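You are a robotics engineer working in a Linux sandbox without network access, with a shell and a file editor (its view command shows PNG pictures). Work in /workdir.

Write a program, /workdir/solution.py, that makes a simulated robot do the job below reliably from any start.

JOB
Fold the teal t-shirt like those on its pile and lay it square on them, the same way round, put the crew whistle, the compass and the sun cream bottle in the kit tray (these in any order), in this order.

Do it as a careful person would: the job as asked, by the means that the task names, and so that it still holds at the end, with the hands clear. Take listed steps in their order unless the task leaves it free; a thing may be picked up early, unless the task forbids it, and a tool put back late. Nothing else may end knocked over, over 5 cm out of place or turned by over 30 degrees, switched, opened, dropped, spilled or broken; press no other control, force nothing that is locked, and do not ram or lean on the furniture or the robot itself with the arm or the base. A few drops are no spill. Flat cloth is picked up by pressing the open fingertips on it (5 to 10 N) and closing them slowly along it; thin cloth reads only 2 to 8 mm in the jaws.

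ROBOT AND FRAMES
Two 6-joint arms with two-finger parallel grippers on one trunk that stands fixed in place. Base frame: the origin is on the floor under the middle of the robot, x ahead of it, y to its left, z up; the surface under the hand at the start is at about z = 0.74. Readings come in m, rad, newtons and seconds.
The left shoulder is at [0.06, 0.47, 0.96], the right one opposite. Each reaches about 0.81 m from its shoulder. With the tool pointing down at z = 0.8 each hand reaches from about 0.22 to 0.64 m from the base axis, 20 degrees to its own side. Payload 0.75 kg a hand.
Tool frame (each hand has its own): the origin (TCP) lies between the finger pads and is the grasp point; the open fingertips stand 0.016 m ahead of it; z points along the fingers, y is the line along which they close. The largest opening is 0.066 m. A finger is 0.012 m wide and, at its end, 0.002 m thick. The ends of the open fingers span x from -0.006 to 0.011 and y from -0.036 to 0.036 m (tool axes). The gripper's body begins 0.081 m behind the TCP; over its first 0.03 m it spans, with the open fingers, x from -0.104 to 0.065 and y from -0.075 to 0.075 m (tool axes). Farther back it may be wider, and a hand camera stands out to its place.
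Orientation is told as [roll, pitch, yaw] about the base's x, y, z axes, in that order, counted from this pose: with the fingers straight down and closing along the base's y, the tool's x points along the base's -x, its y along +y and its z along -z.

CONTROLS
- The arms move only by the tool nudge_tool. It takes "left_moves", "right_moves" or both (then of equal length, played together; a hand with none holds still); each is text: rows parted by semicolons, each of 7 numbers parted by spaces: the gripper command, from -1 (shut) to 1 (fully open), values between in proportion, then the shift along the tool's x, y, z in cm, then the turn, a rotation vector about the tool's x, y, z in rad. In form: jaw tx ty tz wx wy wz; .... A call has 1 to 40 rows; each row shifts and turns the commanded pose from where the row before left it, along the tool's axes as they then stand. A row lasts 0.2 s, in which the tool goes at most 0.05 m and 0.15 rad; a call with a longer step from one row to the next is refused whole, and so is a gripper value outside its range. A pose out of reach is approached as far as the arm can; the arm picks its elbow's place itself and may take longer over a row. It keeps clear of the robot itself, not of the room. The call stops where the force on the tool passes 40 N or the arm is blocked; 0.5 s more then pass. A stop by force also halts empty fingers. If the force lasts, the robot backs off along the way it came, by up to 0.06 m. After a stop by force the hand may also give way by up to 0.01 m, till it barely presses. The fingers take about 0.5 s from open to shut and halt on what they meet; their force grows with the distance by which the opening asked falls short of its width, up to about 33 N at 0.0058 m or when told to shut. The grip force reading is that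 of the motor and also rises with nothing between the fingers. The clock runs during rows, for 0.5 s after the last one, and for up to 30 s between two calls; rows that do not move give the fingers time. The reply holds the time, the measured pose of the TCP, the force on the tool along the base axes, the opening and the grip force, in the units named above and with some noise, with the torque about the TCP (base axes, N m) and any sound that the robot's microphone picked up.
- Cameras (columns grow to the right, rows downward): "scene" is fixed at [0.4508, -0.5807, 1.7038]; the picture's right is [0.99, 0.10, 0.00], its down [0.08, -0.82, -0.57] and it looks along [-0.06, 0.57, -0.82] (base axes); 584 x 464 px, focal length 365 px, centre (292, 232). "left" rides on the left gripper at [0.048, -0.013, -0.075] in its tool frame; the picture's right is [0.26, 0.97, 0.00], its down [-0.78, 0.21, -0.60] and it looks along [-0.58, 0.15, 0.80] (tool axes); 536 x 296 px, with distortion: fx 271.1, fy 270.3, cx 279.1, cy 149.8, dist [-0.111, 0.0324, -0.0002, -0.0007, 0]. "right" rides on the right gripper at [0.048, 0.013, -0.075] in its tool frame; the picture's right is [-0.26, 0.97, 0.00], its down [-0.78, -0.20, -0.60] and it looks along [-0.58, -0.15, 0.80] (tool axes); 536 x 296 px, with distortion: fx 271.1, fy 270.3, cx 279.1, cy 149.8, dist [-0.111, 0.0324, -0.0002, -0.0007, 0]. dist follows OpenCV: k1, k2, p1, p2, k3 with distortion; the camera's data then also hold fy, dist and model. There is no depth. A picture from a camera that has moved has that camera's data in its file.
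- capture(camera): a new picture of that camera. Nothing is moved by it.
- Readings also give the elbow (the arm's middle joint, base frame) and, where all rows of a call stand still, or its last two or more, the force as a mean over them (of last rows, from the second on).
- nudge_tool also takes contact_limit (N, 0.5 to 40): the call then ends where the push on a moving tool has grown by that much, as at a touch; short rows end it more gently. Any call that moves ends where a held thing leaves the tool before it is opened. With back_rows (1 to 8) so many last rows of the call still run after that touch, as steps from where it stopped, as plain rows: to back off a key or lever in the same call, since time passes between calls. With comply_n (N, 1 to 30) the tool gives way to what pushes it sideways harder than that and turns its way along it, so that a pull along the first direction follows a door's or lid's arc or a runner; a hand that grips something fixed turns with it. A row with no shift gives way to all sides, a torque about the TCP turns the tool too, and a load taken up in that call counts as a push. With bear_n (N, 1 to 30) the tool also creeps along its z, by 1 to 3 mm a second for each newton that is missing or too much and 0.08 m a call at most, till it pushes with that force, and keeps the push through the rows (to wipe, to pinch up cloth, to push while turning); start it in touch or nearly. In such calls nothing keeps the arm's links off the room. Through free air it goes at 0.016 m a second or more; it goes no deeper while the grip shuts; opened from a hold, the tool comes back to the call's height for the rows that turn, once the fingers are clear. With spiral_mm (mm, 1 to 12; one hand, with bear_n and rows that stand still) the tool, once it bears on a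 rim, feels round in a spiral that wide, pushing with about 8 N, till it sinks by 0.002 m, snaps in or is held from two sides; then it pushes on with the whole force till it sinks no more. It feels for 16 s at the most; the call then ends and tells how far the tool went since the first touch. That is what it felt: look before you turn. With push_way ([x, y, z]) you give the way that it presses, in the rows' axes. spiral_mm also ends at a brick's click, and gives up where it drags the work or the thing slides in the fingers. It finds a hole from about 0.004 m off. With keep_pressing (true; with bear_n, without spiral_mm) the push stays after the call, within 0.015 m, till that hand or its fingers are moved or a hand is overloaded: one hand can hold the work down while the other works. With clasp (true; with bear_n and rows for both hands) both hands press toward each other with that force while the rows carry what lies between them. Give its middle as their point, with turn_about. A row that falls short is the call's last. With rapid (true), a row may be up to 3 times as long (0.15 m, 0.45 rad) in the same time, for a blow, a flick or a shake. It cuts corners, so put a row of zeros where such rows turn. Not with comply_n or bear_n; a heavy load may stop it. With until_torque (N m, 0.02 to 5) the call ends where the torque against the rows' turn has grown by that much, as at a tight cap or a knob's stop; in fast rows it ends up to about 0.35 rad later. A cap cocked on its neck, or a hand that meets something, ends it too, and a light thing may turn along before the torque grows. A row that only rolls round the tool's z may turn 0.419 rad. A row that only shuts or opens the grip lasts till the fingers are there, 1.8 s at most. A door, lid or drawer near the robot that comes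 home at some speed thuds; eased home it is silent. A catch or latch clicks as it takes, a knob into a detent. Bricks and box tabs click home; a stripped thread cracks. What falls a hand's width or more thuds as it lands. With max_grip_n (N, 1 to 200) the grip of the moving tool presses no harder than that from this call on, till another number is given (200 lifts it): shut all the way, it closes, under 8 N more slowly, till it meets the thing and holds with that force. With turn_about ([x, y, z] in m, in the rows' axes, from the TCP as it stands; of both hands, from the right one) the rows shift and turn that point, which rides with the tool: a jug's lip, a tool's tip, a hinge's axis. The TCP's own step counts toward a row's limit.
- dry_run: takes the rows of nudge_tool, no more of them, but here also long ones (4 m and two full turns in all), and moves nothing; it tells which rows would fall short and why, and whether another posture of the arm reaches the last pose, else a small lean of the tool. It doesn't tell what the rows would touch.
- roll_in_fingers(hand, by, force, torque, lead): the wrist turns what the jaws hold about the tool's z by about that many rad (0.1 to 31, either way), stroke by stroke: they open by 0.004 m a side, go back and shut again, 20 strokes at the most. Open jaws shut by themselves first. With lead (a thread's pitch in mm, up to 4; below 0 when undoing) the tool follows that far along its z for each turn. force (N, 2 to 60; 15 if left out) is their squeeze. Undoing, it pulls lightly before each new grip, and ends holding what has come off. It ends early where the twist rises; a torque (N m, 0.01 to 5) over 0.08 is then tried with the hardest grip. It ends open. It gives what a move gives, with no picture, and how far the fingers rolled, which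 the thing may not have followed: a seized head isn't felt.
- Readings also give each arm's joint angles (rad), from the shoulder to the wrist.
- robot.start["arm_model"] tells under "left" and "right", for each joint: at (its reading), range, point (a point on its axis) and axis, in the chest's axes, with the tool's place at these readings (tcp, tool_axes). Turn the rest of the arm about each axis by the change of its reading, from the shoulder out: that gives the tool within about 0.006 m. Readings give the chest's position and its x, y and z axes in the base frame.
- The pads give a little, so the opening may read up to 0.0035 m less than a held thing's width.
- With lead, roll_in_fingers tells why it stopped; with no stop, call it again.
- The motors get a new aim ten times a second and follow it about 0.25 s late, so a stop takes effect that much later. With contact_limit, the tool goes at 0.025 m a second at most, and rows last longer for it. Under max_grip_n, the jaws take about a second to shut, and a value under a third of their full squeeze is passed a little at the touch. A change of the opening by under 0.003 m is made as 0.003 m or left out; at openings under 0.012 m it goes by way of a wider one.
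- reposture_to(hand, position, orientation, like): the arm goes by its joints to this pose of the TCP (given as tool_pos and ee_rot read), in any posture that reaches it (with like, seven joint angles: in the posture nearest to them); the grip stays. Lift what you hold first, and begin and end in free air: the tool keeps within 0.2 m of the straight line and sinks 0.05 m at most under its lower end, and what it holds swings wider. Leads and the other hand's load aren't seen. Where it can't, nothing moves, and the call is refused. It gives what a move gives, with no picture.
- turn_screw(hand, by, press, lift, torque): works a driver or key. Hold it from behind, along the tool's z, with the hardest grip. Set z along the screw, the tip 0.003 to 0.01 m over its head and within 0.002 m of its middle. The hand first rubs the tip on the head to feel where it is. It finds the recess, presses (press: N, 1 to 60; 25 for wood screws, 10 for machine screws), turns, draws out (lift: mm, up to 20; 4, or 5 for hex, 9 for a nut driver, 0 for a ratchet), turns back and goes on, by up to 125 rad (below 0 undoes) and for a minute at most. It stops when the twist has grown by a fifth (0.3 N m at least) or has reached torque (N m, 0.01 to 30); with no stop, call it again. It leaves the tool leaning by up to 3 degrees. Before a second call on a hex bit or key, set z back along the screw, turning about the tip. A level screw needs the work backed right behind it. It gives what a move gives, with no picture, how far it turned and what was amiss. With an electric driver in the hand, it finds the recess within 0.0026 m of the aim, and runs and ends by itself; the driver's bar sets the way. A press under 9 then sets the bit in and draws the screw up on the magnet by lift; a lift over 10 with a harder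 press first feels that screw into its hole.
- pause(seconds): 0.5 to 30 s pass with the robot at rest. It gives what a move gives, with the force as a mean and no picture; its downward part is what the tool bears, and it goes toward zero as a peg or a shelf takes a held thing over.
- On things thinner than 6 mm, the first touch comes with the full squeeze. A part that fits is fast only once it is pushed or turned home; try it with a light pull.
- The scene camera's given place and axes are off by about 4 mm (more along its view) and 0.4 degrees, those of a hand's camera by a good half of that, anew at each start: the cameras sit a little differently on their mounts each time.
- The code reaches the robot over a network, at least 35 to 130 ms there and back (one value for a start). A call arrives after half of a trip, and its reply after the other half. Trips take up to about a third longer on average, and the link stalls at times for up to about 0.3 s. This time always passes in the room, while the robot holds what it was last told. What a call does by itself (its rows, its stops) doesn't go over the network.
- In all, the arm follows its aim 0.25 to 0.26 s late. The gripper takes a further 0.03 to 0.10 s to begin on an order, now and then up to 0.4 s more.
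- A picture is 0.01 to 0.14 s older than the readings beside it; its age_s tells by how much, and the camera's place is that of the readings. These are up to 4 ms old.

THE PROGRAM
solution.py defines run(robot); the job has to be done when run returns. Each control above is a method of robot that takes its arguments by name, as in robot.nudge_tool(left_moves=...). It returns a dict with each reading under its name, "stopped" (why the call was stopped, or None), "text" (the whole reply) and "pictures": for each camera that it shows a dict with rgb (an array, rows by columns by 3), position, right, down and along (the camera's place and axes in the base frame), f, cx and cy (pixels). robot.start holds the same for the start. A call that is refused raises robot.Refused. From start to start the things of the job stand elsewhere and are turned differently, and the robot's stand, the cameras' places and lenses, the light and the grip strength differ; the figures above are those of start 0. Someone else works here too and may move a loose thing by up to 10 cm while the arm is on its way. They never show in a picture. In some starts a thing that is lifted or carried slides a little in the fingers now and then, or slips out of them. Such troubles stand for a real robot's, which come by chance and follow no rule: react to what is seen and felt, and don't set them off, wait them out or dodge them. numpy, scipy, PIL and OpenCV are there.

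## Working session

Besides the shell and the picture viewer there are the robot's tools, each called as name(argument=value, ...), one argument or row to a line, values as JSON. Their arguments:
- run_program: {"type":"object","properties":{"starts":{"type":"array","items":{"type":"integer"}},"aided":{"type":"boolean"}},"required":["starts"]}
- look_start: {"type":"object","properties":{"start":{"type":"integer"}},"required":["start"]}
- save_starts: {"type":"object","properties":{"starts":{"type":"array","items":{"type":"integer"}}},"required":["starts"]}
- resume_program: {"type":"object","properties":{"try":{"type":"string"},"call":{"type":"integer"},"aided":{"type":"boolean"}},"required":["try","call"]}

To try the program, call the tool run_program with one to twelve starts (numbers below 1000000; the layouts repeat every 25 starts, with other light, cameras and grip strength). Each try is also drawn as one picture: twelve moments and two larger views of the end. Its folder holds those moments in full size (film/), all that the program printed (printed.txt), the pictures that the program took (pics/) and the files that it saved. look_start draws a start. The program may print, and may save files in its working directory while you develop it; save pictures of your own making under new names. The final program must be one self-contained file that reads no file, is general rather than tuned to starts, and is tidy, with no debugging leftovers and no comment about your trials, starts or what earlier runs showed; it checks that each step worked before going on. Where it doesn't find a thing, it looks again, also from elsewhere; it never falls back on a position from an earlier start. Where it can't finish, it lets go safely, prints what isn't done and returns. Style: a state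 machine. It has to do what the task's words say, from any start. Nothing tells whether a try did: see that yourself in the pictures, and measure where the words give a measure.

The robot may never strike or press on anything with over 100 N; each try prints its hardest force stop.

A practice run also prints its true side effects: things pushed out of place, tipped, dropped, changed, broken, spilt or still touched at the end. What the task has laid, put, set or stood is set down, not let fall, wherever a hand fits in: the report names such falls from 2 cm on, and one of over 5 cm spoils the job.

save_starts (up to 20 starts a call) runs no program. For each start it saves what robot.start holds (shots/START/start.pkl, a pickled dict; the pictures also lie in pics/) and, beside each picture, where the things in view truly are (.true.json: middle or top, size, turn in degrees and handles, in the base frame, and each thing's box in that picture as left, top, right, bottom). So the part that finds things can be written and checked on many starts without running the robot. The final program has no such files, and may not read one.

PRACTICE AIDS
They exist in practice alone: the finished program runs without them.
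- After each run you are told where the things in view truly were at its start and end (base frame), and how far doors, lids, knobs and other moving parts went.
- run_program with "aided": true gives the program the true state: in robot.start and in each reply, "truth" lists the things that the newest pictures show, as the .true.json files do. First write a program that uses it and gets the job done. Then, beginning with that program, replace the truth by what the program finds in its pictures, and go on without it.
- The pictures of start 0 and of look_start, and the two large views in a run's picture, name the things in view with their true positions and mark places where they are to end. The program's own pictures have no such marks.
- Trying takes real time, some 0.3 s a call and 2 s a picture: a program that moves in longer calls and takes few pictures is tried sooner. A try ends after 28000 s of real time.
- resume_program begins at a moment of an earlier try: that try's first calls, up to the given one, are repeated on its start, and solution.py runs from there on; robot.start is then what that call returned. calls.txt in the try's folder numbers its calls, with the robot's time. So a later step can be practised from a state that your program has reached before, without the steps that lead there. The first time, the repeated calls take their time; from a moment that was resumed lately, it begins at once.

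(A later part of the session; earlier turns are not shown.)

```bash
cd /workdir; ls; ls dev; ls runs | tail -30; cat dev/lib2.py
```

```text
dev
pics
runs
shots
solution.py
start0
e1.py
e10.py
e2.py
e3.py
e4.py
e5.py
e6.py
e7.py
e8.py
e9.py
fake.py
fit.py
fit2.py
grid.py
kin.py
lib0.py
lib1.py
lib2.py
m0.png
m1.png
m2.png
mont.py
montage.py
plat.py
rect.py
t.png
t1.png
tops.py
006_start14
006_start17
006_start19
006_start5
006_start6
006_start9
007_start12
007_start3
007_start5
007_start9
008_start17
009_start17
010_start1
010_start11
010_start19
010_start2
010_start24
010_start5
010_start6
010_start9
011_start1
011_start11
011_start19
011_start24
011_start5
011_start6
012_start1
012_start19
012_start5
012_start9
import math, time, pickle, os, re
import numpy as np, cv2
from scipy.spatial.transform import Rotation as Rot
from PIL import Image
np.set_printoptions(precision=4, suppress=True, linewidth=200)
LOG=open('log.txt','w')
def log(*a): print(*a,file=LOG,flush=True)
START=int(re.findall(r'start(\d+)',os.getcwd())[-1]) if 'start' in os.getcwd() else 0
DOWN = np.diag([-1.0, 1.0, -1.0]); TABLE=0.741; TIP=0.016
SG = {'left':1,'right':-1}; HAND={1:'left',-1:'right'}; BOTH=('left','right')
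JOINTS=[0,1,3,4,5,6]
def lag(r): return np.array([0.0032,0.011+0.018*r,0.0105,0.0025,0.0045,0.004])
def sag(r): return np.array([0,0.048*r,0.008,0,0,0])
def turn(v): return cv2.Rodrigues(np.asarray(v,float))[0]
def turn_of(R): return Rot.from_matrix(R).as_rotvec()
def lean_rot(yaw, lean): return turn([lean[1], -lean[0], 0.0]) @ turn([0,0,yaw]) @ DOWN
def K(x,y,z,yaw=0.0,lean=(0,0),gap=0.0): return np.array([x,y,z,yaw,lean[0],lean[1],gap],float)
class Arm:
    def __init__(s,name,start):
        s.name=name; m=start['arm_model'][name]; chest=np.array(start['chest position'])
        s.at0=np.array(m['at'])[JOINTS]; s.pt=np.array(m['point'])[JOINTS]+chest
        s.ax=np.array(m['axis'])[JOINTS]; s.ax/=np.linalg.norm(s.ax,axis=1)[:,None]
        s.tcp0=np.array(m['tcp'])+chest; s.R0=Rot.from_matrix(np.array(m['tool_axes']).T).as_matrix()
        s.sh=s.pt[1]; s.play=np.zeros(6); s.read(start); s.gap=start[name+'_finger_gap'] if start[name+'_finger_gap']>0.012 else 0.0; s.resync(); s.rekey()
    def read(s,o):
        h=s.name; s.qm=np.array(o[h+'_joint angles'])[JOINTS]; s.R=Rot.from_euler('xyz',o[h+'_ee_rot']).as_matrix()@DOWN
        s.tip=np.array(o[h+'_tool_pos'])+TIP*s.R[:,2]; s.force=np.array(o.get(h+'_mean force',o[h+'_force'])); s.opening=o[h+'_finger_gap']; s.grip=o[h+'_finger_force']
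    def resync(s):
        s.q=s.qm.copy(); r=s.radius(s.tip); s.cmd=s.fk(s.q+lag(r)*s.play-sag(r))[:2]
    def radius(s,p): return float(np.linalg.norm((p[:3]-s.sh)[:2]))
    def rekey(s):
        z=s.R[:,2]; lean=z[:2]/max(1e-9,np.linalg.norm(z[:2]))*math.acos(min(1,-z[2]))
        Q=turn([lean[1],-lean[0],0]).T@s.R@DOWN; yaw=math.atan2(Q[1,0],Q[0,0])
        if hasattr(s,'key'): yaw+=2*math.pi*round((s.key[3]-yaw)/2/math.pi)
        s.key=K(*s.tip,yaw,lean,s.gap)
    def fk(s,q):
        R=np.eye(3); t=np.zeros(3); A=[];P=[]
        for ax,pt,d in zip(s.ax,s.pt,q-s.at0):
            A.append(R@ax); P.append(R@pt+t); Q=turn(ax*d); t=t+R@(pt-Q@pt); R=R@Q
        p=R@s.tcp0+t; A=np.array(A)
        return p,R@s.R0,np.vstack([np.cross(A,p-np.array(P)).T,A.T])
    def ik(s,p,R,q):
        for _ in range(20):
            a,B,J=s.fk(q); e=np.r_[p-a,turn_of(R@B.T)]
            if np.abs(e).max()<2e-5: break
            q=q+np.linalg.solve(J.T@J+1e-5*np.eye(6),J.T@e)
        return q
    def slack(s,tip,R):
        w=tip-(0.2+TIP)*R[:,2]-s.sh; d=np.linalg.norm(w)
        a=math.acos(np.clip((0.3059**2+d*d-0.09)/(2*0.3059*d),-1,1))
        return min(0.592-d,0.1*(math.asin(w[2]/d)+a-0.21))
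    def pose(s,k):
        u=(k[:3]-s.sh)[:2]; u=u/np.linalg.norm(u)
        def R(t): return lean_rot(k[3],k[4:6]+u*t)
        lo=hi=0.0
        while s.slack(k[:3],R(hi))<0 and hi<1.0: lo,hi=hi,hi+0.1
        while hi-lo>1e-3:
            mid=(lo+hi)/2
            if s.slack(k[:3],R(mid))<0: lo=mid
            else: hi=mid
        Q=R(hi)
        return k[:3]-TIP*Q[:,2],Q
    def at(s,**kw):
        k=s.key.copy()
        for n,v in kw.items():
            if n=='lean': k[4:6]=v
            elif n=='xy': k[:2]=v
            elif n=='dxy': k[:2]+=v
            elif n[0]=='d': k['xyz'.index(n[1])]+=v
            else: k[{'x':0,'y':1,'z':2,'yaw':3,'gap':6}[n]]=v
        return k
    def steps(s,k,step):
        ps=[s.pose(s.key+(k-s.key)*f) for f in np.linspace(0,1,7)]
        return max(1,math.ceil(6*max(max(np.linalg.norm(b[0]-a[0])/step,np.linalg.norm(turn_of(a[1].T@b[1]))/0.13) for a,b in zip(ps,ps[1:]))))
    def aim(s,k):
        r=s.radius(k); q=s.ik(*s.pose(k),s.q); s.play=np.clip(s.play+(q-s.q)/(0.3*lag(r)),-1,1); s.q=q; s.key=k.copy(); s.gap=k[6]
        return s.fk(q+lag(r)*s.play-sag(r))[:2]
    def need(s,aim): return max(np.linalg.norm(aim[0]-s.cmd[0])/0.0495,np.linalg.norm(turn_of(s.cmd[1].T@aim[1]))/0.149)
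    def rows(s,aim,n):
        p,R=s.cmd; d=(aim[0]-p)/n; w=turn_of(R.T@aim[1])/n; s.cmd=aim
        return ['%.3f %.4f %.4f %.4f %.5f %.5f %.5f'%(np.clip(s.gap/0.033-1,-1,1),*(100*d@R@turn(w*i)),*w) for i in range(n)]
class Bot:
    def __init__(s,robot):
        if 'arm_model' not in robot.start: robot.start['arm_model']=pickle.load(open('/workdir/shots/0/start.pkl','rb'))['arm_model']
        s.r=robot; s.last=robot.start; s.t0=time.time(); s.truth=robot.start.get('truth'); s.n=0
        s.arm={h:Arm(h,robot.start) for h in BOTH}; s.L=s.arm['left']; s.R=s.arm['right']
    def take(s,o):
        s.last=o; s.n+=1
        for a in s.arm.values(): a.read(o)
    def move(s,keys,tag='',step=0.04,free=True,**kw):
        rows={h:[] for h in keys}; arms=[s.arm[h] for h in keys]
        for i in range(max(len(v) for v in keys.values())):
            tgt=[v[min(i,len(v)-1)] for v in keys.values()]; src=[a.key for a in arms]
            m=max(a.steps(k,step) for a,k in zip(arms,tgt))
            for j in range(1,m+1):
                aims=[a.aim(u+(k-u)*j/m) for a,u,k in zip(arms,src,tgt)]
                n=max(1,math.ceil(max(a.need(c) for a,c in zip(arms,aims))))
                for a,c in zip(arms,aims): rows[a.name]+=a.rows(c,n)
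        N=len(rows[arms[0].name]); notes=[]
        for i in range(0,N,40):
            s.take(s.r.nudge_tool(**{h+'_moves':'; '.join(v[i:i+40]) for h,v in rows.items()},**kw))
            notes+=[l[:200] for l in s.last['text'].split('\n') if 'short' in l or 'sound' in l or 'heard' in l or 'reach' in l]
            if s.last['stopped']: break
        for a in arms:
            log(f"{tag:7s} c{s.n} t={s.last['time']:.1f}/{time.time()-s.t0:.0f} {a.name[0]} tip={np.round(a.tip,3)} e={np.round((a.tip-a.key[:3])*1000)} tilt={math.degrees(math.acos(min(1,-a.R[2,2]))):.0f} F={np.round(a.force)} gap={a.opening} ff={a.grip}", (s.last['stopped'] or '')[:90], notes or '')
            if s.last['stopped']: a.play[:]=0; a.resync(); a.rekey()
            elif free: a.resync()
        return not s.last['stopped']
    def snap(s, cam, name):
        out = s.r.capture(camera=cam); s.n+=1
        pickle.dump(out['pictures'][cam],open(name+'.pkl','wb'))
        Image.fromarray(out['pictures'][cam]['rgb']).save(name + '.png')
        if cam=='scene' and out.get('truth'):
            s.truth=out['truth']; t=s.thing('teal t-shirt')
            if t: log('   ',name,'c%d'%s.n,t.get('own_corners'),t.get('neck'),t.get('top_z'))
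        return out
    def thing(s,name):
        c=[t for t in s.truth if t['name']==name and 'centre' in t]
        return max(c,key=lambda t:t['centre'][2]) if c else None
    def finger_key(s,h,m,e,yaw,lean,w,z,low=True):
        """inner finger at xy m, jaws w apart along e; the lower (or the inner) fingertip at height z"""
        k=K(m[0],m[1],TABLE,yaw,lean,w); R=s.arm[h].pose(k)[1]; a=R[:,1]*np.sign(R[:2,1]@e)
        k[:2]+=a[:2]*w/2; k[2]=z+(abs(a[2]) if low else a[2])*(w/2+0.002)+0.006*abs(R[2,0])
        return k
    def pinch(s,spec,gap=0.036,force=11.0,top=0.0,rows=4,name=None,least=0.0012):
        """spec {hand:(inner finger xy, outward direction, yaw, lean)}"""
        spec=dict(spec)
        for attempt,extra in enumerate((0.0,0.08,-0.08)):
            def key(h,w,z):
                m,e,yaw,lean=spec[h]; return s.finger_key(h,m-e*0.003*attempt,e,yaw,np.array(lean)-e*extra,w,z)
            ks={}
            for h in spec:
                hov=key(h,gap,TABLE+0.05+top); hi=hov.copy(); hi[2]=max(0.87,hov[2]+0.02)
                ks[h]=([hi,hov] if attempt==0 else [s.arm[h].at(dz=0.02),key(h,gap,TABLE+0.035+top)])+[key(h,gap,TABLE+0.015+top)]
            s.move(ks,'hover')
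            soft={h:s.arm[h].radius(ks[h][-1])**2/0.36*1e-3 for h in spec}
            z={h:TABLE+0.002-(force-3)*soft[h] for h in spec}
            s.move({h:[key(h,gap,TABLE+0.005),key(h,gap,z[h])] for h in spec},'press',free=False,step=0.01)
            for _ in range(3):
                low=[h for h in spec if s.arm[h].force[2]<0.75*force]
                if not low: break
                for h in low: z[h]-=max(0.0015,(force-max(3,s.arm[h].force[2]))*soft[h])
                s.move({h:[key(h,gap,z[h])] for h in low},'press2',free=False)
            if name:
                for h in spec: s.snap(h,name+'_0'+h[0]+'x'*attempt)
            s.move({h:[key(h,w,z[h]-0.03*(gap-w)) for w in np.linspace(gap,0,rows+1)[1:]] for h in spec},'close',free=False)
            if name:
                for h in spec: s.snap(h,name+'_1'+h[0]+'x'*attempt)
            spec={h:v for h,v in spec.items() if not least<s.arm[h].opening<0.02}
            if not spec: return True
        return False
    def let_go(s,dirs,sweep=0.03,up=0.10,gap=0.02):
        ks={}
        for h,d in dirs.items():
            d=np.asarray(d,float); a=s.arm[h]
            ks[h]=[a.at(gap=gap,dz=0.001),a.at(gap=gap,dz=0.002),a.at(gap=gap,dxy=d*sweep,dz=0.006),a.at(gap=gap,dxy=d*sweep*0.8,dz=up)]
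        s.move(ks,'letgo',step=0.03)
    def park(s,hands):
        s.move({h:[s.arm[h].at(z=max(0.92,s.arm[h].key[2])),K(0.30,0.5*SG[h],0.98,0,(0,0),0.036)] for h in hands},'park')
```

```bash
cd /workdir; cat dev/e9.py; echo ------; cat dev/e10.py; echo -----; cat dev/e7.py
```

```text
def arc(A,c,hgt,z1,n=6,**kw):
    a=A.key[:2].copy(); out=[]
    for t in np.linspace(0,math.pi,n+1)[1:]:
        f=(1-math.cos(t))/2; f=0.5*f+0.5*t/math.pi
        out.append(A.at(xy=a+(np.asarray(c)-a)*f,z=TABLE+hgt*math.sin(t)+z1*f+(0.008 if t<2 else 0),**kw))
    return out
def shirt(b):
    t=b.thing('teal t-shirt'); c=np.array(t['own_corners'])[:,:2]
    return {'hem':{-1:c[0],1:c[1]},'tip':{1:c[2],-1:c[3]},'neck':np.array(t['neck'][:2])}
def release(b,dirs,style):
    ks={}
    for h,d in dirs.items():
        A=b.arm[h]; d=np.asarray(d,float)
        if style=='low': ks[h]=[A.at(gap=0.02),A.at(gap=0.02,dxy=d*0.002),A.at(gap=0.02,dxy=d*0.05,dz=-0.002),A.at(gap=0.02,dxy=d*0.05,z=0.87)]
        if style=='high': ks[h]=[A.at(gap=0.03),A.at(gap=0.03,dxy=d*0.002),A.at(gap=0.03,dxy=d*0.04,dz=0.005),A.at(gap=0.03,dxy=d*0.04,z=0.87)]
        if style=='wide': ks[h]=[A.at(gap=0.05),A.at(gap=0.05,dxy=d*0.002),A.at(gap=0.05,dxy=d*0.01,z=0.87)]
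    b.move(ks,'letgo',step=0.025)
def run(robot):
    b=Bot(robot); V=VARIANTS[START]; log(V); VF=0.098
    S=shirt(b); xh=S['hem'][1][0]; yc=S['neck'][1]; pile=b.thing('folded teal t-shirt')
    def away(h): b.move({h:[K(0.33,0.30*SG[h],0.95,0,(0,0),0.03)]},'away')
    def fold(h,v,x=None):
        A=b.arm[h]; s=SG[h]; r=v-VF
        b.move({h:arc(A,[A.key[0] if x is None else x,yc+s*(VF-r+0.006)],0.75*r,0.02)},'fold',step=0.025)
        release(b,{h:(0,-s)},'wide')
    b.park(BOTH); d=0.02
    if not b.pinch({HAND[s]:(S['hem'][s]+[0.03,-s*d],np.array([0,s]),0.0,(-0.1,-s*V['hl'])) for s in (1,-1)},0.032,name='hm'): return
    fold('right',0.1665-d); away('right'); fold('left',0.1665-d); b.park(BOTH); b.snap('scene','s1')
    S=shirt(b); yc=S['neck'][1]; d=0.017
    if not b.pinch({HAND[s]:(S['tip'][s]+[-0.042,-s*(0.021+d)],np.array([0,s]),0.0,(0,-s*0.05)) for s in (1,-1)},0.03,force=9): return
    xs=S['neck'][0]-0.435+0.305
    fold('right',0.2315-d,xs); away('right'); fold('left',0.2315-d,xs); b.park(BOTH); b.snap('scene','s2')
    S=shirt(b); x0=(S['hem'][1][0]+S['hem'][-1][0])/2; ug=0.024; d=V['d']; vg=0.096-d; y0=(S['hem'][1][1]+S['hem'][-1][1])/2
    yaw0,roll,lam=V['roll']; back=-0.3 if yaw0 else -0.12
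    if not b.pinch({HAND[s]:((x0+ug,y0+s*vg),np.array([0,s]),s*yaw0,(back,-s*V['fl'])) for s in (1,-1)},d+0.02,name='hf',top=0.01): return
    b.move({h:[b.arm[h].at(z=0.79,dx=0.015,yaw=SG[h]*(yaw0+0.15*roll),lean=(back,-SG[h]*0.35)),b.arm[h].at(z=0.92,x=0.30,yaw=SG[h]*(yaw0+0.5*roll),lean=(0,-SG[h]*lam))] for h in BOTH},'lift',step=0.03)
    b.snap('scene','s3'); S=shirt(b)
    xe=S['neck'][0]-0.02-ug; r=(0.415-2*ug)/2; xf=xe-r
    b.move({h:[b.arm[h].at(x=xf+r*(0.5*math.sin(t)+0.5*t/(math.pi/2)),y=S['neck'][1]+SG[h]*vg,z=TABLE+0.035+0.8*r*math.cos(t),yaw=SG[h]*(yaw0+roll*(0.6+0.4*t/(math.pi/2)))) for t in np.linspace(0,math.pi/2,5)] for h in BOTH},'half',step=0.03)
    b.snap('scene','s3b')
    b.move({h:[b.arm[h].at(gap=0.04),b.arm[h].at(gap=0.04,dy=SG[h]*0.003),b.arm[h].at(gap=0.04,dy=SG[h]*0.05,dz=0.015),b.arm[h].at(gap=0.04,dy=SG[h]*0.07,z=0.9)] for h in BOTH},'letgo',step=0.025)
    b.park(BOTH); b.snap('scene','s4')
    S=shirt(b); xe=S['neck'][0]-0.22; h='right'; R=b.R
    if not b.pinch({h:((xe+0.04,S['neck'][1]),np.array([-1,0]),-math.pi/2,(0.1,0))},0.056,top=0.02,rows=5,name='tr',force=14): return
    L=0.20
    b.move({h:[R.at(z=0.78),R.at(z=0.741+L*0.8,dx=0.03),R.at(z=0.782+L+0.06,dx=0.03,dy=-0.04,lean=(0,0))]},'lift',step=0.03)
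    a=math.radians(pile['yaw']+90); u=np.array([math.cos(a),math.sin(a)]); c=np.array(pile['centre'][:2])
    far=c+u*0.1145; end=far-u*L
    b.move({h:[R.at(x=0.44,y=-0.12,yaw=0.0),R.at(xy=far+u*0.01,yaw=math.pi/2+a)]},'carry',step=0.04); b.snap('scene','s5')
    ks=[R.at(z=0.782+L+0.005)]
    for f in np.linspace(0,1,6)[1:]:
        ks.append(R.at(xy=far+u*0.01+(end-far-u*0.01)*f,z=0.80+(L-0.013)*(1-f)+0.02*math.sin(math.pi*f),lean=u*0.3*f))
    b.move({h:ks},'lay',step=0.02)
    b.let_go({h:-u},gap=0.035,sweep=0.015); b.park([h]); b.snap('scene','s6')
    t=b.thing('teal t-shirt'); v=np.array([-u[1],u[0]]); D=lambda p:np.round([(np.array(p[:2])-c)@u,(np.array(p[:2])-c)@v],3)
    log('RESULT centre',D(t['centre']),'neck',D(t['neck']),'corners',[list(D(p)) for p in t['corners']],'top',t['top_z'])
VARIANTS={1:dict(hl=0.08,d=0.025,fl=0.2,roll=(0,2.0,0.55)),6:dict(hl=0.14,d=0.032,fl=0.27,roll=(0,2.0,0.55)),5:dict(hl=0.08,d=0.025,fl=0.2,roll=(0,0,0.3)),
 11:dict(hl=0.14,d=0.025,fl=0.27,roll=(-math.pi,3.0,0.55)),19:dict(hl=0.11,d=0.032,fl=0.2,roll=(-math.pi,3.0,0.7)),24:dict(hl=0.11,d=0.025,fl=0.27,roll=(0,1.57,0.4))}
------
def run(robot):
    b=Bot(robot); b.park(BOTH); b.snap('scene','s0')
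    for h in BOTH:
        s=SG[h]; A=b.arm[h]; i=0
        P=[(0.42,0.17,0.93,0,(0,0)),(0.42,0.17,0.86,0,(0,0)),(0.28,0.15,0.86,0,(0,0)),(0.28,0.15,0.79,0,(0,0)),(0.30,0.15,0.86,1.57,(0,0)),(0.30,0.07,0.86,1.57,(0,-0.27)),(0.40,0.05,0.88,1.57,(0,0)),
           (0.54,0.21,0.88,0,(0,0)),(0.54,0.21,0.80,0,(0,0)),(0.54,0.21,0.88,-1.57,(0,0)),(0.45,0.21,0.88,-3.0,(0,0)),(0.50,0.05,0.88,0,(0.3,-0.3))]
        for x,v,z,yaw,lean in P:
            b.move({h:[K(x,0.05+s*v,z,s*yaw,(lean[0],s*lean[1]),0.066)]},'m'); b.snap(h,f'{h[0]}{i}')
            pickle.dump((A.qm,A.R,A.tip,A.play),open(f'{h[0]}{i}.q','wb')); i+=1
        b.park([h])
-----
def run(robot):
    b=Bot(robot); b.snap('scene','t0'); R=b.R; h='right'; pile=b.thing('folded teal t-shirt'); log(pile)
    b.move({'left':[K(0.42,0.22,0.88,math.pi/2,(0,-1.0),0.066)]},'eye')
    def look(n): b.snap('scene',n); b.snap('left',n+'l')
    b.pinch({h:((0.375+0.04,0.05),np.array([-1,0]),-math.pi/2,(0.1,0))},0.056,top=0.02,rows=5)
    L=0.20
    b.move({h:[R.at(z=0.78),R.at(z=0.741+L*0.8,dx=0.04),R.at(z=0.782+L+0.06,dx=0.07,lean=(0,0))]},'lift',step=0.03); look('t1')
    a=math.radians(pile['yaw']+90); u=np.array([math.cos(a),math.sin(a)]); c=np.array(pile['centre'][:2])
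    far=c+u*0.1145; end=far-u*L
    b.move({h:[R.at(x=0.44,y=-0.12,yaw=0.0),R.at(xy=far+u*0.015,yaw=math.pi/2+a)]},'carry',step=0.03); look('t2')
    ks=[R.at(z=0.782+L+0.005)]
    for f in np.linspace(0,1,6)[1:]:
        ks.append(R.at(xy=far+u*0.015+(end-far-u*0.015)*f,z=0.80+(L-0.013)*(1-f)+0.02*math.sin(math.pi*f),lean=u*0.3*f))
    b.move({h:ks[:3]},'lay',step=0.02); look('t3'); b.move({h:ks[3:]},'lay',step=0.02); look('t4')
    b.let_go({h:-u},gap=0.035); b.park([h]); look('t5')
```

```bash
cd /workdir; cat dev/mont.py dev/rect.py dev/grid.py; python dev/mont.py dev/t.png 4 0.75 runs/012_start5/r{0,1,2,3,4,5,6,7,8,9,10,11}.png; cat runs/012_start5/log.txt | cut -c1-150 | head -40
```

```text
import sys, numpy as np, cv2
from PIL import Image
# usage: mont.py out cols scale files...
out, cols, sc = sys.argv[1], int(sys.argv[2]), float(sys.argv[3])
ims=[]
for f in sys.argv[4:]:
    im=np.array(Image.open(f).convert('RGB'))
    im=cv2.resize(im,None,fx=sc,fy=sc,interpolation=cv2.INTER_CUBIC if sc>1 else cv2.INTER_AREA)
    cv2.putText(im,f.split('/')[-1][:-4],(3,12),0,0.45,(255,255,0),1); ims.append(im)
H=max(i.shape[0] for i in ims); W=max(i.shape[1] for i in ims)
rows=[]
for r in range(0,len(ims),cols):
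    h=max(i.shape[0] for i in ims[r:r+cols]); row=np.zeros((h,W*cols,3),np.uint8)
    for k,i in enumerate(ims[r:r+cols]): row[:i.shape[0],k*W:k*W+i.shape[1]]=i
    rows.append(row)
Image.fromarray(np.vstack(rows)).save(out)
import pickle, numpy as np, cv2, sys, json
from PIL import Image
def project(cam,P):
    d=P-np.asarray(cam['position'])
    z=d@np.asarray(cam['along']); x=d@np.asarray(cam['right'])/z; y=d@np.asarray(cam['down'])/z
    if 'dist' in cam:
        k1,k2,p1,p2,k3=cam['dist']; r2=x*x+y*y
        g=1+k1*r2+k2*r2*r2+k3*r2**3
        x,y=x*g+2*p1*x*y+p2*(r2+2*x*x), y*g+p1*(r2+2*y*y)+2*p2*x*y
    return np.stack([cam['f']*x+cam['cx'],cam.get('fy',cam['f'])*y+cam['cy']],-1)
def top(cam,z,x0=0.15,x1=0.75,y0=-0.5,y1=0.7,res=0.001,grid=True):
    xs=np.arange(x1,x0,-res); ys=np.arange(y1,y0,-res)
    X,Y=np.meshgrid(xs,ys,indexing='ij')
    uv=project(cam,np.stack([X,Y,np.full_like(X,z)],-1)).astype(np.float32)-0.5
    im=cv2.remap(cam['rgb'],uv[...,0],uv[...,1],cv2.INTER_CUBIC)
    if grid:
        for x in np.arange(0.2,x1,0.1):
            r=int(round((x1-x)/res)); 
            if 0<=r<im.shape[0]:
                im[r,::4]=(255,0,0); cv2.putText(im,'%.1f'%x,(2,r-2),0,0.4,(255,0,0),1)
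        for y in np.arange(-0.6,y1,0.1):
            c=int(round((y1-y)/res)); 
            if 0<=c<im.shape[1]:
                im[::4,c]=(255,0,0); cv2.putText(im,'%.1f'%y,(c+2,10),0,0.4,(255,0,0),1)
    return im
if __name__=='__main__':
    ims=[]
    for s in (23,4):
        d=pickle.load(open(f'shots/{s}/start.pkl','rb'))
        ims.append(top(d['pictures']['scene'],0.743))
    Image.fromarray(np.vstack(ims)).save('dev/t.png')
import sys; sys.path.insert(0,'/workdir/dev')
from rect import *
import glob, os
# usage: grid.py run starts name:x0:x1:y0:y1:z,... res  (columns = starts)
run=sys.argv[1]; starts=sys.argv[2].split(','); res=float(sys.argv[4]); rows=[]
for spec in sys.argv[3].split(','):
    n,*v=spec.split(':'); x0,x1,y0,y1,z=map(float,v); row=[]
    for s in starts:
        d=glob.glob(f'/workdir/runs/{run}_start{s}')[0]; f=f'{d}/{n}.pkl'
        if os.path.exists(f):
            im=top(pickle.load(open(f,'rb')),z,x0,x1,y0,y1,res,grid=False); im=np.clip(im.astype(float)*1.35,0,255).astype(np.uint8)
            for x in np.arange(0.2,x1,0.1):
                if x>x0: im[min(im.shape[0]-1,max(0,int(round((x1-x)/res)))),::8]=(255,0,0)
            for y in np.arange(-0.6,y1,0.1):
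                c=int(round((y1-y)/res))
                if 0<=c<im.shape[1]: im[::8,c]=(255,0,0)
        else: im=np.zeros((len(np.arange(x1,x0,-res)),len(np.arange(y1,y0,-res)),3),np.uint8)
        cv2.putText(im,f'{s} {n}',(2,12),0,0.45,(0,0,255),1); row.append(im)
    rows.append(np.hstack(row))
W=max(r.shape[1] for r in rows)
Image.fromarray(np.vstack([np.pad(r,((0,0),(0,W-r.shape[1]),(0,0))) for r in rows])).save('/workdir/dev/t.png')
park    c1 t=1.8/2 l tip=[0.299 0.5   0.98 ] e=[-1.  0. -0.] tilt=0 F=[4. 1. 1.] gap=0.0361 ff=0.1  
park    c1 t=1.8/2 r tip=[ 0.299 -0.5    0.978] e=[-1. -0. -2.] tilt=0 F=[ 6. -0.  1.] gap=0.0359 ff=0.1  
    s0 c2 [[0.229, -0.117, 0.742], [0.23, 0.216, 0.742], [0.576, 0.302, 0.743], [0.576, -0.203, 0.743]] [0.664, 0.05, 0.742] 0.748
m       c3 t=4.3/5 l tip=[0.42  0.22  0.929] e=[ 0. -0. -1.] tilt=0 F=[-5.  4. -1.] gap=0.066 ff=0.0  
m       c5 t=5.5/8 l tip=[0.418 0.219 0.857] e=[-2. -1. -3.] tilt=1 F=[1. 0. 2.] gap=0.066 ff=0.2  
m       c7 t=7.1/10 l tip=[0.282 0.202 0.86 ] e=[2. 2. 0.] tilt=0 F=[ 4. -4. -2.] gap=0.066 ff=0.0  
m       c9 t=8.4/13 l tip=[0.276 0.199 0.789] e=[-4. -1. -1.] tilt=0 F=[ 1. -1.  2.] gap=0.066 ff=0.1  
m       c11 t=11.8/17 l tip=[0.304 0.198 0.861] e=[ 4. -2.  1.] tilt=0 F=[-0.  0. -5.] gap=0.066 ff=0.1  
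m       c13 t=13.3/19 l tip=[0.3   0.12  0.859] e=[-0. -0. -1.] tilt=15 F=[-2.  4.  0.] gap=0.066 ff=0.1  
m       c15 t=14.7/22 l tip=[0.399 0.103 0.878] e=[-1.  3. -2.] tilt=1 F=[-5.  5. -0.] gap=0.066 ff=0.1  
m       c17 t=18.1/26 l tip=[0.541 0.257 0.883] e=[ 1. -3.  3.] tilt=0 F=[-8.  3. -2.] gap=0.066 ff=0.0  
m       c19 t=19.6/29 l tip=[0.538 0.262 0.797] e=[-2.  2. -3.] tilt=1 F=[ 2. -1.  2.] gap=0.066 ff=0.0  
m       c21 t=23.1/34 l tip=[0.543 0.258 0.884] e=[ 3. -2.  4.] tilt=1 F=[ 6. -2. -2.] gap=0.066 ff=0.1  
m       c23 t=26.3/38 l tip=[0.447 0.259 0.876] e=[-3. -1. -4.] tilt=1 F=[ 8. -4. -0.] gap=0.066 ff=0.0  
m       c25 t=32.2/44 l tip=[0.502 0.098 0.884] e=[ 2. -2.  4.] tilt=25 F=[-4.  3.  1.] gap=0.066 ff=0.1  
park    c27 t=35.8/49 l tip=[0.297 0.499 0.981] e=[-3. -1.  1.] tilt=0 F=[4. 1. 1.] gap=0.0359 ff=0.0  
m       c28 t=38.7/52 r tip=[ 0.42  -0.123  0.929] e=[-0. -3. -1.] tilt=0 F=[-6. -6. -2.] gap=0.066 ff=0.0  
m       c30 t=40.0/55 r tip=[ 0.421 -0.118  0.861] e=[1. 2. 1.] tilt=0 F=[1. 0. 1.] gap=0.066 ff=0.1  
m       c32 t=41.6/57 r tip=[ 0.281 -0.099  0.858] e=[ 1.  1. -2.] tilt=0 F=[ 3.  6. -1.] gap=0.066 ff=0.0  
m       c34 t=43.0/59 r tip=[ 0.277 -0.1    0.791] e=[-3. -0.  1.] tilt=0 F=[1. 2. 1.] gap=0.066 ff=0.0  
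m       c36 t=46.5/64 r tip=[ 0.3   -0.1    0.858] e=[-0. -0. -2.] tilt=0 F=[-1.  0. -4.] gap=0.066 ff=0.0  
m       c38 t=47.9/67 r tip=[ 0.3   -0.022  0.861] e=[ 0. -2.  1.] tilt=15 F=[-4. -6.  0.] gap=0.066 ff=0.1  
m       c40 t=49.4/69 r tip=[ 0.399 -0.001  0.877] e=[-1. -1. -3.] tilt=1 F=[ -8. -11.  -2.] gap=0.066 ff=0.1  
m       c42 t=52.9/73 r tip=[ 0.539 -0.159  0.881] e=[-1.  1.  1.] tilt=0 F=[-12.  -8.  -2.] gap=0.066 ff=0.1  
m       c44 t=54.3/76 r tip=[ 0.539 -0.161  0.799] e=[-1. -1. -1.] tilt=0 F=[2. 2. 2.] gap=0.066 ff=0.2  
m       c46 t=57.8/81 r tip=[ 0.541 -0.159  0.879] e=[ 1.  1. -1.] tilt=0 F=[-2. -2. -4.] gap=0.066 ff=0.0  
m       c48 t=61.0/87 r tip=[ 0.449 -0.16   0.878] e=[-1.  0. -2.] tilt=0 F=[ 9.  6. -0.] gap=0.066 ff=0.0  
m       c50 t=66.7/93 r tip=[0.499 0.001 0.885] e=[-1.  1.  5.] tilt=25 F=[-8. -9. -0.] gap=0.066 ff=0.1  
park    c52 t=70.8/98 r tip=[ 0.3   -0.499  0.978] e=[ 0.  1. -2.] tilt=0 F=[ 5. -0.  0.] gap=0.0356 ff=0.2  
```

View /workdir/dev/t.png

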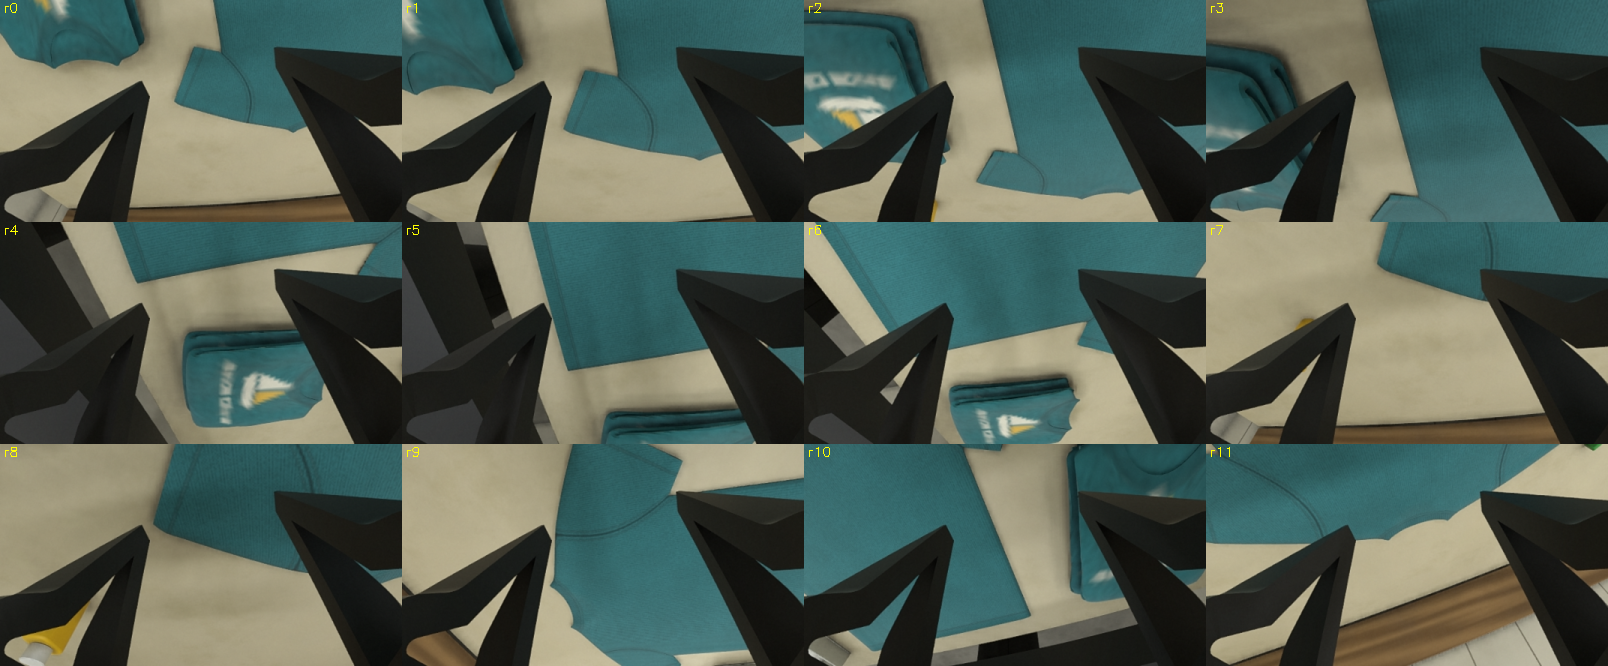

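View /workdir/start0/pics/000_scene.png

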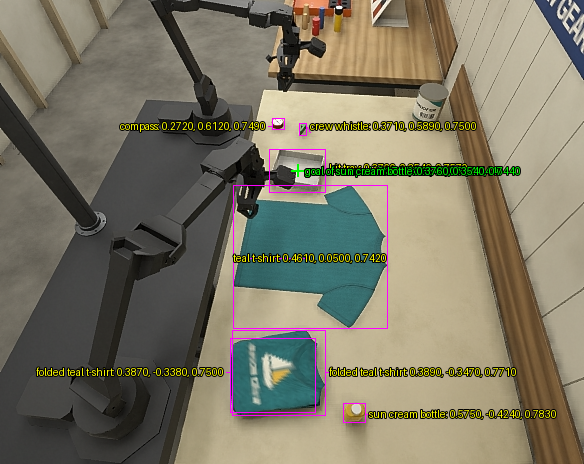

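```bash
cd /workdir; cat > dev/cal1.py <<'EOF'
import sys; sys.path.insert(0,'/workdir/dev')
from rect import *
from scipy.optimize import least_squares
from scipy.spatial.transform import Rotation as Rot
np.set_printoptions(precision=1,suppress=True,linewidth=200)
def rays(cam,uv):
    K=np.array([[cam['f'],0,cam['cx']],[0,cam.get('fy',cam['f']),cam['cy']],[0,0,1]])
    p=cv2.undistortPoints(uv.reshape(-1,1,2).astype(np.float64),K,np.array(cam.get('dist',[0]*5),float)).reshape(-1,2)
    return p[:,:1]*np.array(cam['right'])+p[:,1:]*np.array(cam['down'])+np.array(cam['along'])
def edge_points(cam):
    im=cam['rgb'].astype(np.float32); r,g,b=im[...,0],im[...,1],im[...,2]; s=r+g+b+1
    t=((g+b)/2-r)/s*3
    teal=((t>0.3)&(s>110)).astype(np.uint8); table=((r>90)&(t<0.08)&(r>b)).astype(np.uint8)
    cs,_=cv2.findContours(teal,cv2.RETR_LIST,cv2.CHAIN_APPROX_NONE); pts=np.vstack([c[:,0] for c in cs if len(c)>60])
    near=cv2.dilate(table,np.ones((7,7),np.uint8)); dark=cv2.dilate(cv2.erode(((s<130)&(t<0.3)).astype(np.uint8),np.ones((3,3),np.uint8)),np.ones((9,9),np.uint8))
    H,W=teal.shape; ok=(near[pts[:,1],pts[:,0]]>0)&(dark[pts[:,1],pts[:,0]]==0)&(pts[:,0]>3)&(pts[:,1]>3)&(pts[:,0]<W-4)&(pts[:,1]<H-4)
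    pts=pts[ok].astype(np.float32)
    R=cv2.GaussianBlur(r,(0,0),1.0); gx=cv2.Sobel(R,cv2.CV_32F,1,0); gy=cv2.Sobel(R,cv2.CV_32F,0,1)
    i=pts.astype(int); n=np.stack([gx[i[:,1],i[:,0]],gy[i[:,1],i[:,0]]],1); n/=np.linalg.norm(n,axis=1)[:,None]+1e-6
    ts=np.arange(-3,4.1,0.5,dtype=np.float32); P=pts[:,None]+n[:,None]*ts[None,:,None]
    prof=cv2.remap(r,P[...,0],P[...,1],cv2.INTER_LINEAR); d=np.clip(np.diff(prof,axis=1),0,None)**2
    off=(d*(ts[1:]-0.25)).sum(1)/(d.sum(1)+1e-6)
    return pts+n*off[:,None]+0.5
def outline(p=None):
    half=np.array([(0,0),(0,0.1665),(0.265,0.1665),(0.252,0.205),(0.347,0.2525),(0.41,0.14),(0.45,0.053)])
    if p is not None: half=half+p
    segs=[(a,b) for a,b in zip(half,half[1:])]
    segs+=[(a*[1,-1],b*[1,-1]) for a,b in segs]
    return np.array(segs)
def dist(P,segs):
    a=segs[:,0][None]; d=(segs[:,1]-segs[:,0])[None]; w=P[:,None]-a
    t=np.clip((w*d).sum(-1)/(d*d).sum(-1),0,1); e=w-t[...,None]*d; D=np.linalg.norm(e,axis=-1); k=D.argmin(1); i=np.arange(len(P))
    n=np.stack([-d[0,:,1],d[0,:,0]],1); n/=np.linalg.norm(n,axis=1)[:,None]
    return D[i,k]*np.sign((e[i,k]*n[k]).sum(1)),k
if __name__=='__main__':
  for st in (5,19,1,9):
    ims=[]
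    for h in 'lr':
        for i in range(12):
            cam=pickle.load(open(f'runs/012_start{st}/{h}{i}.pkl','rb')); q,R,tip,play=pickle.load(open(f'runs/012_start{st}/{h}{i}.q','rb'))
            uv=edge_points(cam); D=rays(cam,uv); c=np.array(cam['position']); segs=outline()+[0.2295,0.0497]
            def pts(x):
                Q=Rot.from_rotvec(x[:3]).as_matrix(); cc=tip+x[3:]+Q@(c-tip); d=D@Q.T
                return (cc+d*((0.743-cc[2])/d[:,2])[:,None])[:,:2]
            P=pts(np.zeros(6)); keep=(np.abs(dist(P,segs)[0])<0.04)&(P[:,1]>-0.22)&(np.linalg.norm(P-c[:2],axis=1)<0.45); D=D[keep]
            x=np.zeros(6)
            for sc in (0.01,0.003,0.001):
                s=least_squares(lambda x:np.r_[dist(pts(x),segs)[0],x[:3]*0.02,x[3:]*0.2],x,loss='cauchy',f_scale=sc); x=s.x
            C=np.linalg.inv(s.jac.T@s.jac)*0.003**2
            print(st,h,i,'rot',np.degrees(x[:3]),'+-',np.degrees(np.sqrt(np.diag(C)))[:3],'tool',np.degrees(R.T@x[:3]),'dp',x[3:]*1000,'res %.1f'%(1000*np.median(np.abs(s.fun))),len(D))
    if len(sys.argv)>1: break
EOF
python dev/cal1.py 1
```

```text
5 l 0 rot [-1.5 -1.9 -2.5] +- [2.  2.1 0.8] tool [ 1.5 -1.9  2.5] dp [  3.3  10.6 -22.2] res 0.8 360
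5 l 1 rot [-0.9 -1.3 -2.1] +- [0.2 0.7 0.3] tool [ 0.9 -1.3  2.1] dp [  8.6   7.2 -16.3] res 0.6 471
5 l 2 rot [-0.6  0.1 -2. ] +- [0.6 1.  0.2] tool [0.6 0.1 2. ] dp [ 22.5  10.  -14.8] res 0.2 416
5 l 3 rot [ 0.8  0.6 -1.9] +- [2.6 4.4 0.7] tool [-0.8  0.6  1.9] dp [ 8.2  7.  -1.5] res 0.1 308
5 l 4 rot [-3.   5.6 -0.9] +- [2.6 4.  1.1] tool [-5.5  3.1  0.9] dp [18.7  7.9 12.7] res 0.2 499
5 l 5 rot [ 0.6  0.5 -2. ] +- [6.1 4.2 2.3] tool [-1.  -0.6  1.8] dp [ 5.4 -2.5 13.7] res 0.1 386
5 l 6 rot [ 0.6  1.2 -2. ] +- [1.9 2.1 1.5] tool [-1.2 -0.6  2. ] dp [0.7 3.6 0.9] res 0.1 327
5 l 7 rot [-23.2   0.8  -9.1] +- [8.4 3.5 1.5] tool [23.2  0.7  9.1] dp [ 5.3 55.7  0.6] res 0.1 217
5 l 8 rot [-0.   0.1 -0. ] +- [8.6 8.6 8.6] tool [0.  0.1 0. ] dp [ 116.1    0.1 -145.2] res 0.0 323
5 l 9 rot [-1.3  1.5 -2.2] +- [0.2 0.2 0.1] tool [ 1.5 -1.3  2.2] dp [ 4.8  2.8 -5.9] res 0.3 639
5 l 10 rot [-0.2  0.7 -1.8] +- [0.4 1.7 0.5] tool [-0.  -0.7  1.8] dp [0.3 1.3 1.9] res 0.1 342
5 l 11 rot [-0.7 -3.9 -3.7] +- [0.3 0.6 0.5] tool [ 1.9 -2.6  4.3] dp [ -4.1  17.1 -14.4] res 0.7 389
5 r 0 rot [ 0.6 -2.9  4. ] +- [3.7 4.9 1.1] tool [-0.6 -2.9 -4. ] dp [19.9 -4.8 -7.7] res 1.0 344
5 r 1 rot [-1.3 -6.7  5.4] +- [0.2 0.7 0.4] tool [ 1.3 -6.7 -5.4] dp [ 12.2   2.3 -17.7] res 0.7 440
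5 r 2 rot [ 0.3 -4.6  5.7] +- [0.7 1.1 0.2] tool [-0.3 -4.6 -5.7] dp [18.7  3.9 -7.6] res 0.1 357
5 r 3 rot [-0.  -0.3  0. ] +- [8.6 6.5 8.6] tool [ 0.  -0.3 -0. ] dp [  -0.4    0.  -137.6] res 0.0 300
5 r 4 rot [-4.9 -6.4  6.7] +- [3.2 3.5 1.5] tool [-6.4 -4.9 -6.7] dp [-5.4 11.3 -4.1] res 0.1 434
5 r 5 rot [ 0.9 -4.   4.5] +- [4.3 2.6 1.6] tool [-2.6  0.9 -5.4] dp [ 0.2 -0.7 -0.1] res 0.1 371
5 r 6 rot [ 0.8 -2.2  1.6] +- [0.8 0.7 0.6] tool [-2.1  0.8 -1.6] dp [16.4 -2.5  3.6] res 0.2 418
5 r 7 rot [10.8 -3.3  8.7] +- [7.4 5.6 1.9] tool [-10.9  -3.2  -8.6] dp [  0.5 -22.5  27.8] res 0.2 193
5 r 8 rot [ 1.4 -0.6  0.7] +- [12.   9.3  9.4] tool [-1.4 -0.6 -0.7] dp [  -1.2   -8.5 -145.9] res 0.0 308
5 r 9 rot [-4.  -8.3  1.9] +- [0.6 1.1 0.4] tool [ 8.3  4.  -1.9] dp [ -8.5  11.8 -12.1] res 0.7 504
5 r 10 rot [-3.9  9.5  7.9] +- [ 1.1 29.2  5.9] tool [-5.3 -8.8 -7.9] dp [ 21.5  20.5 -58.7] res 0.1 395
5 r 11 rot [-0.2 -9.2  6.6] +- [1.4 1.  1.7] tool [-2.1 -6.8 -8.8] dp [ -9.5 -11.4  -9.8] res 1.1 345
```

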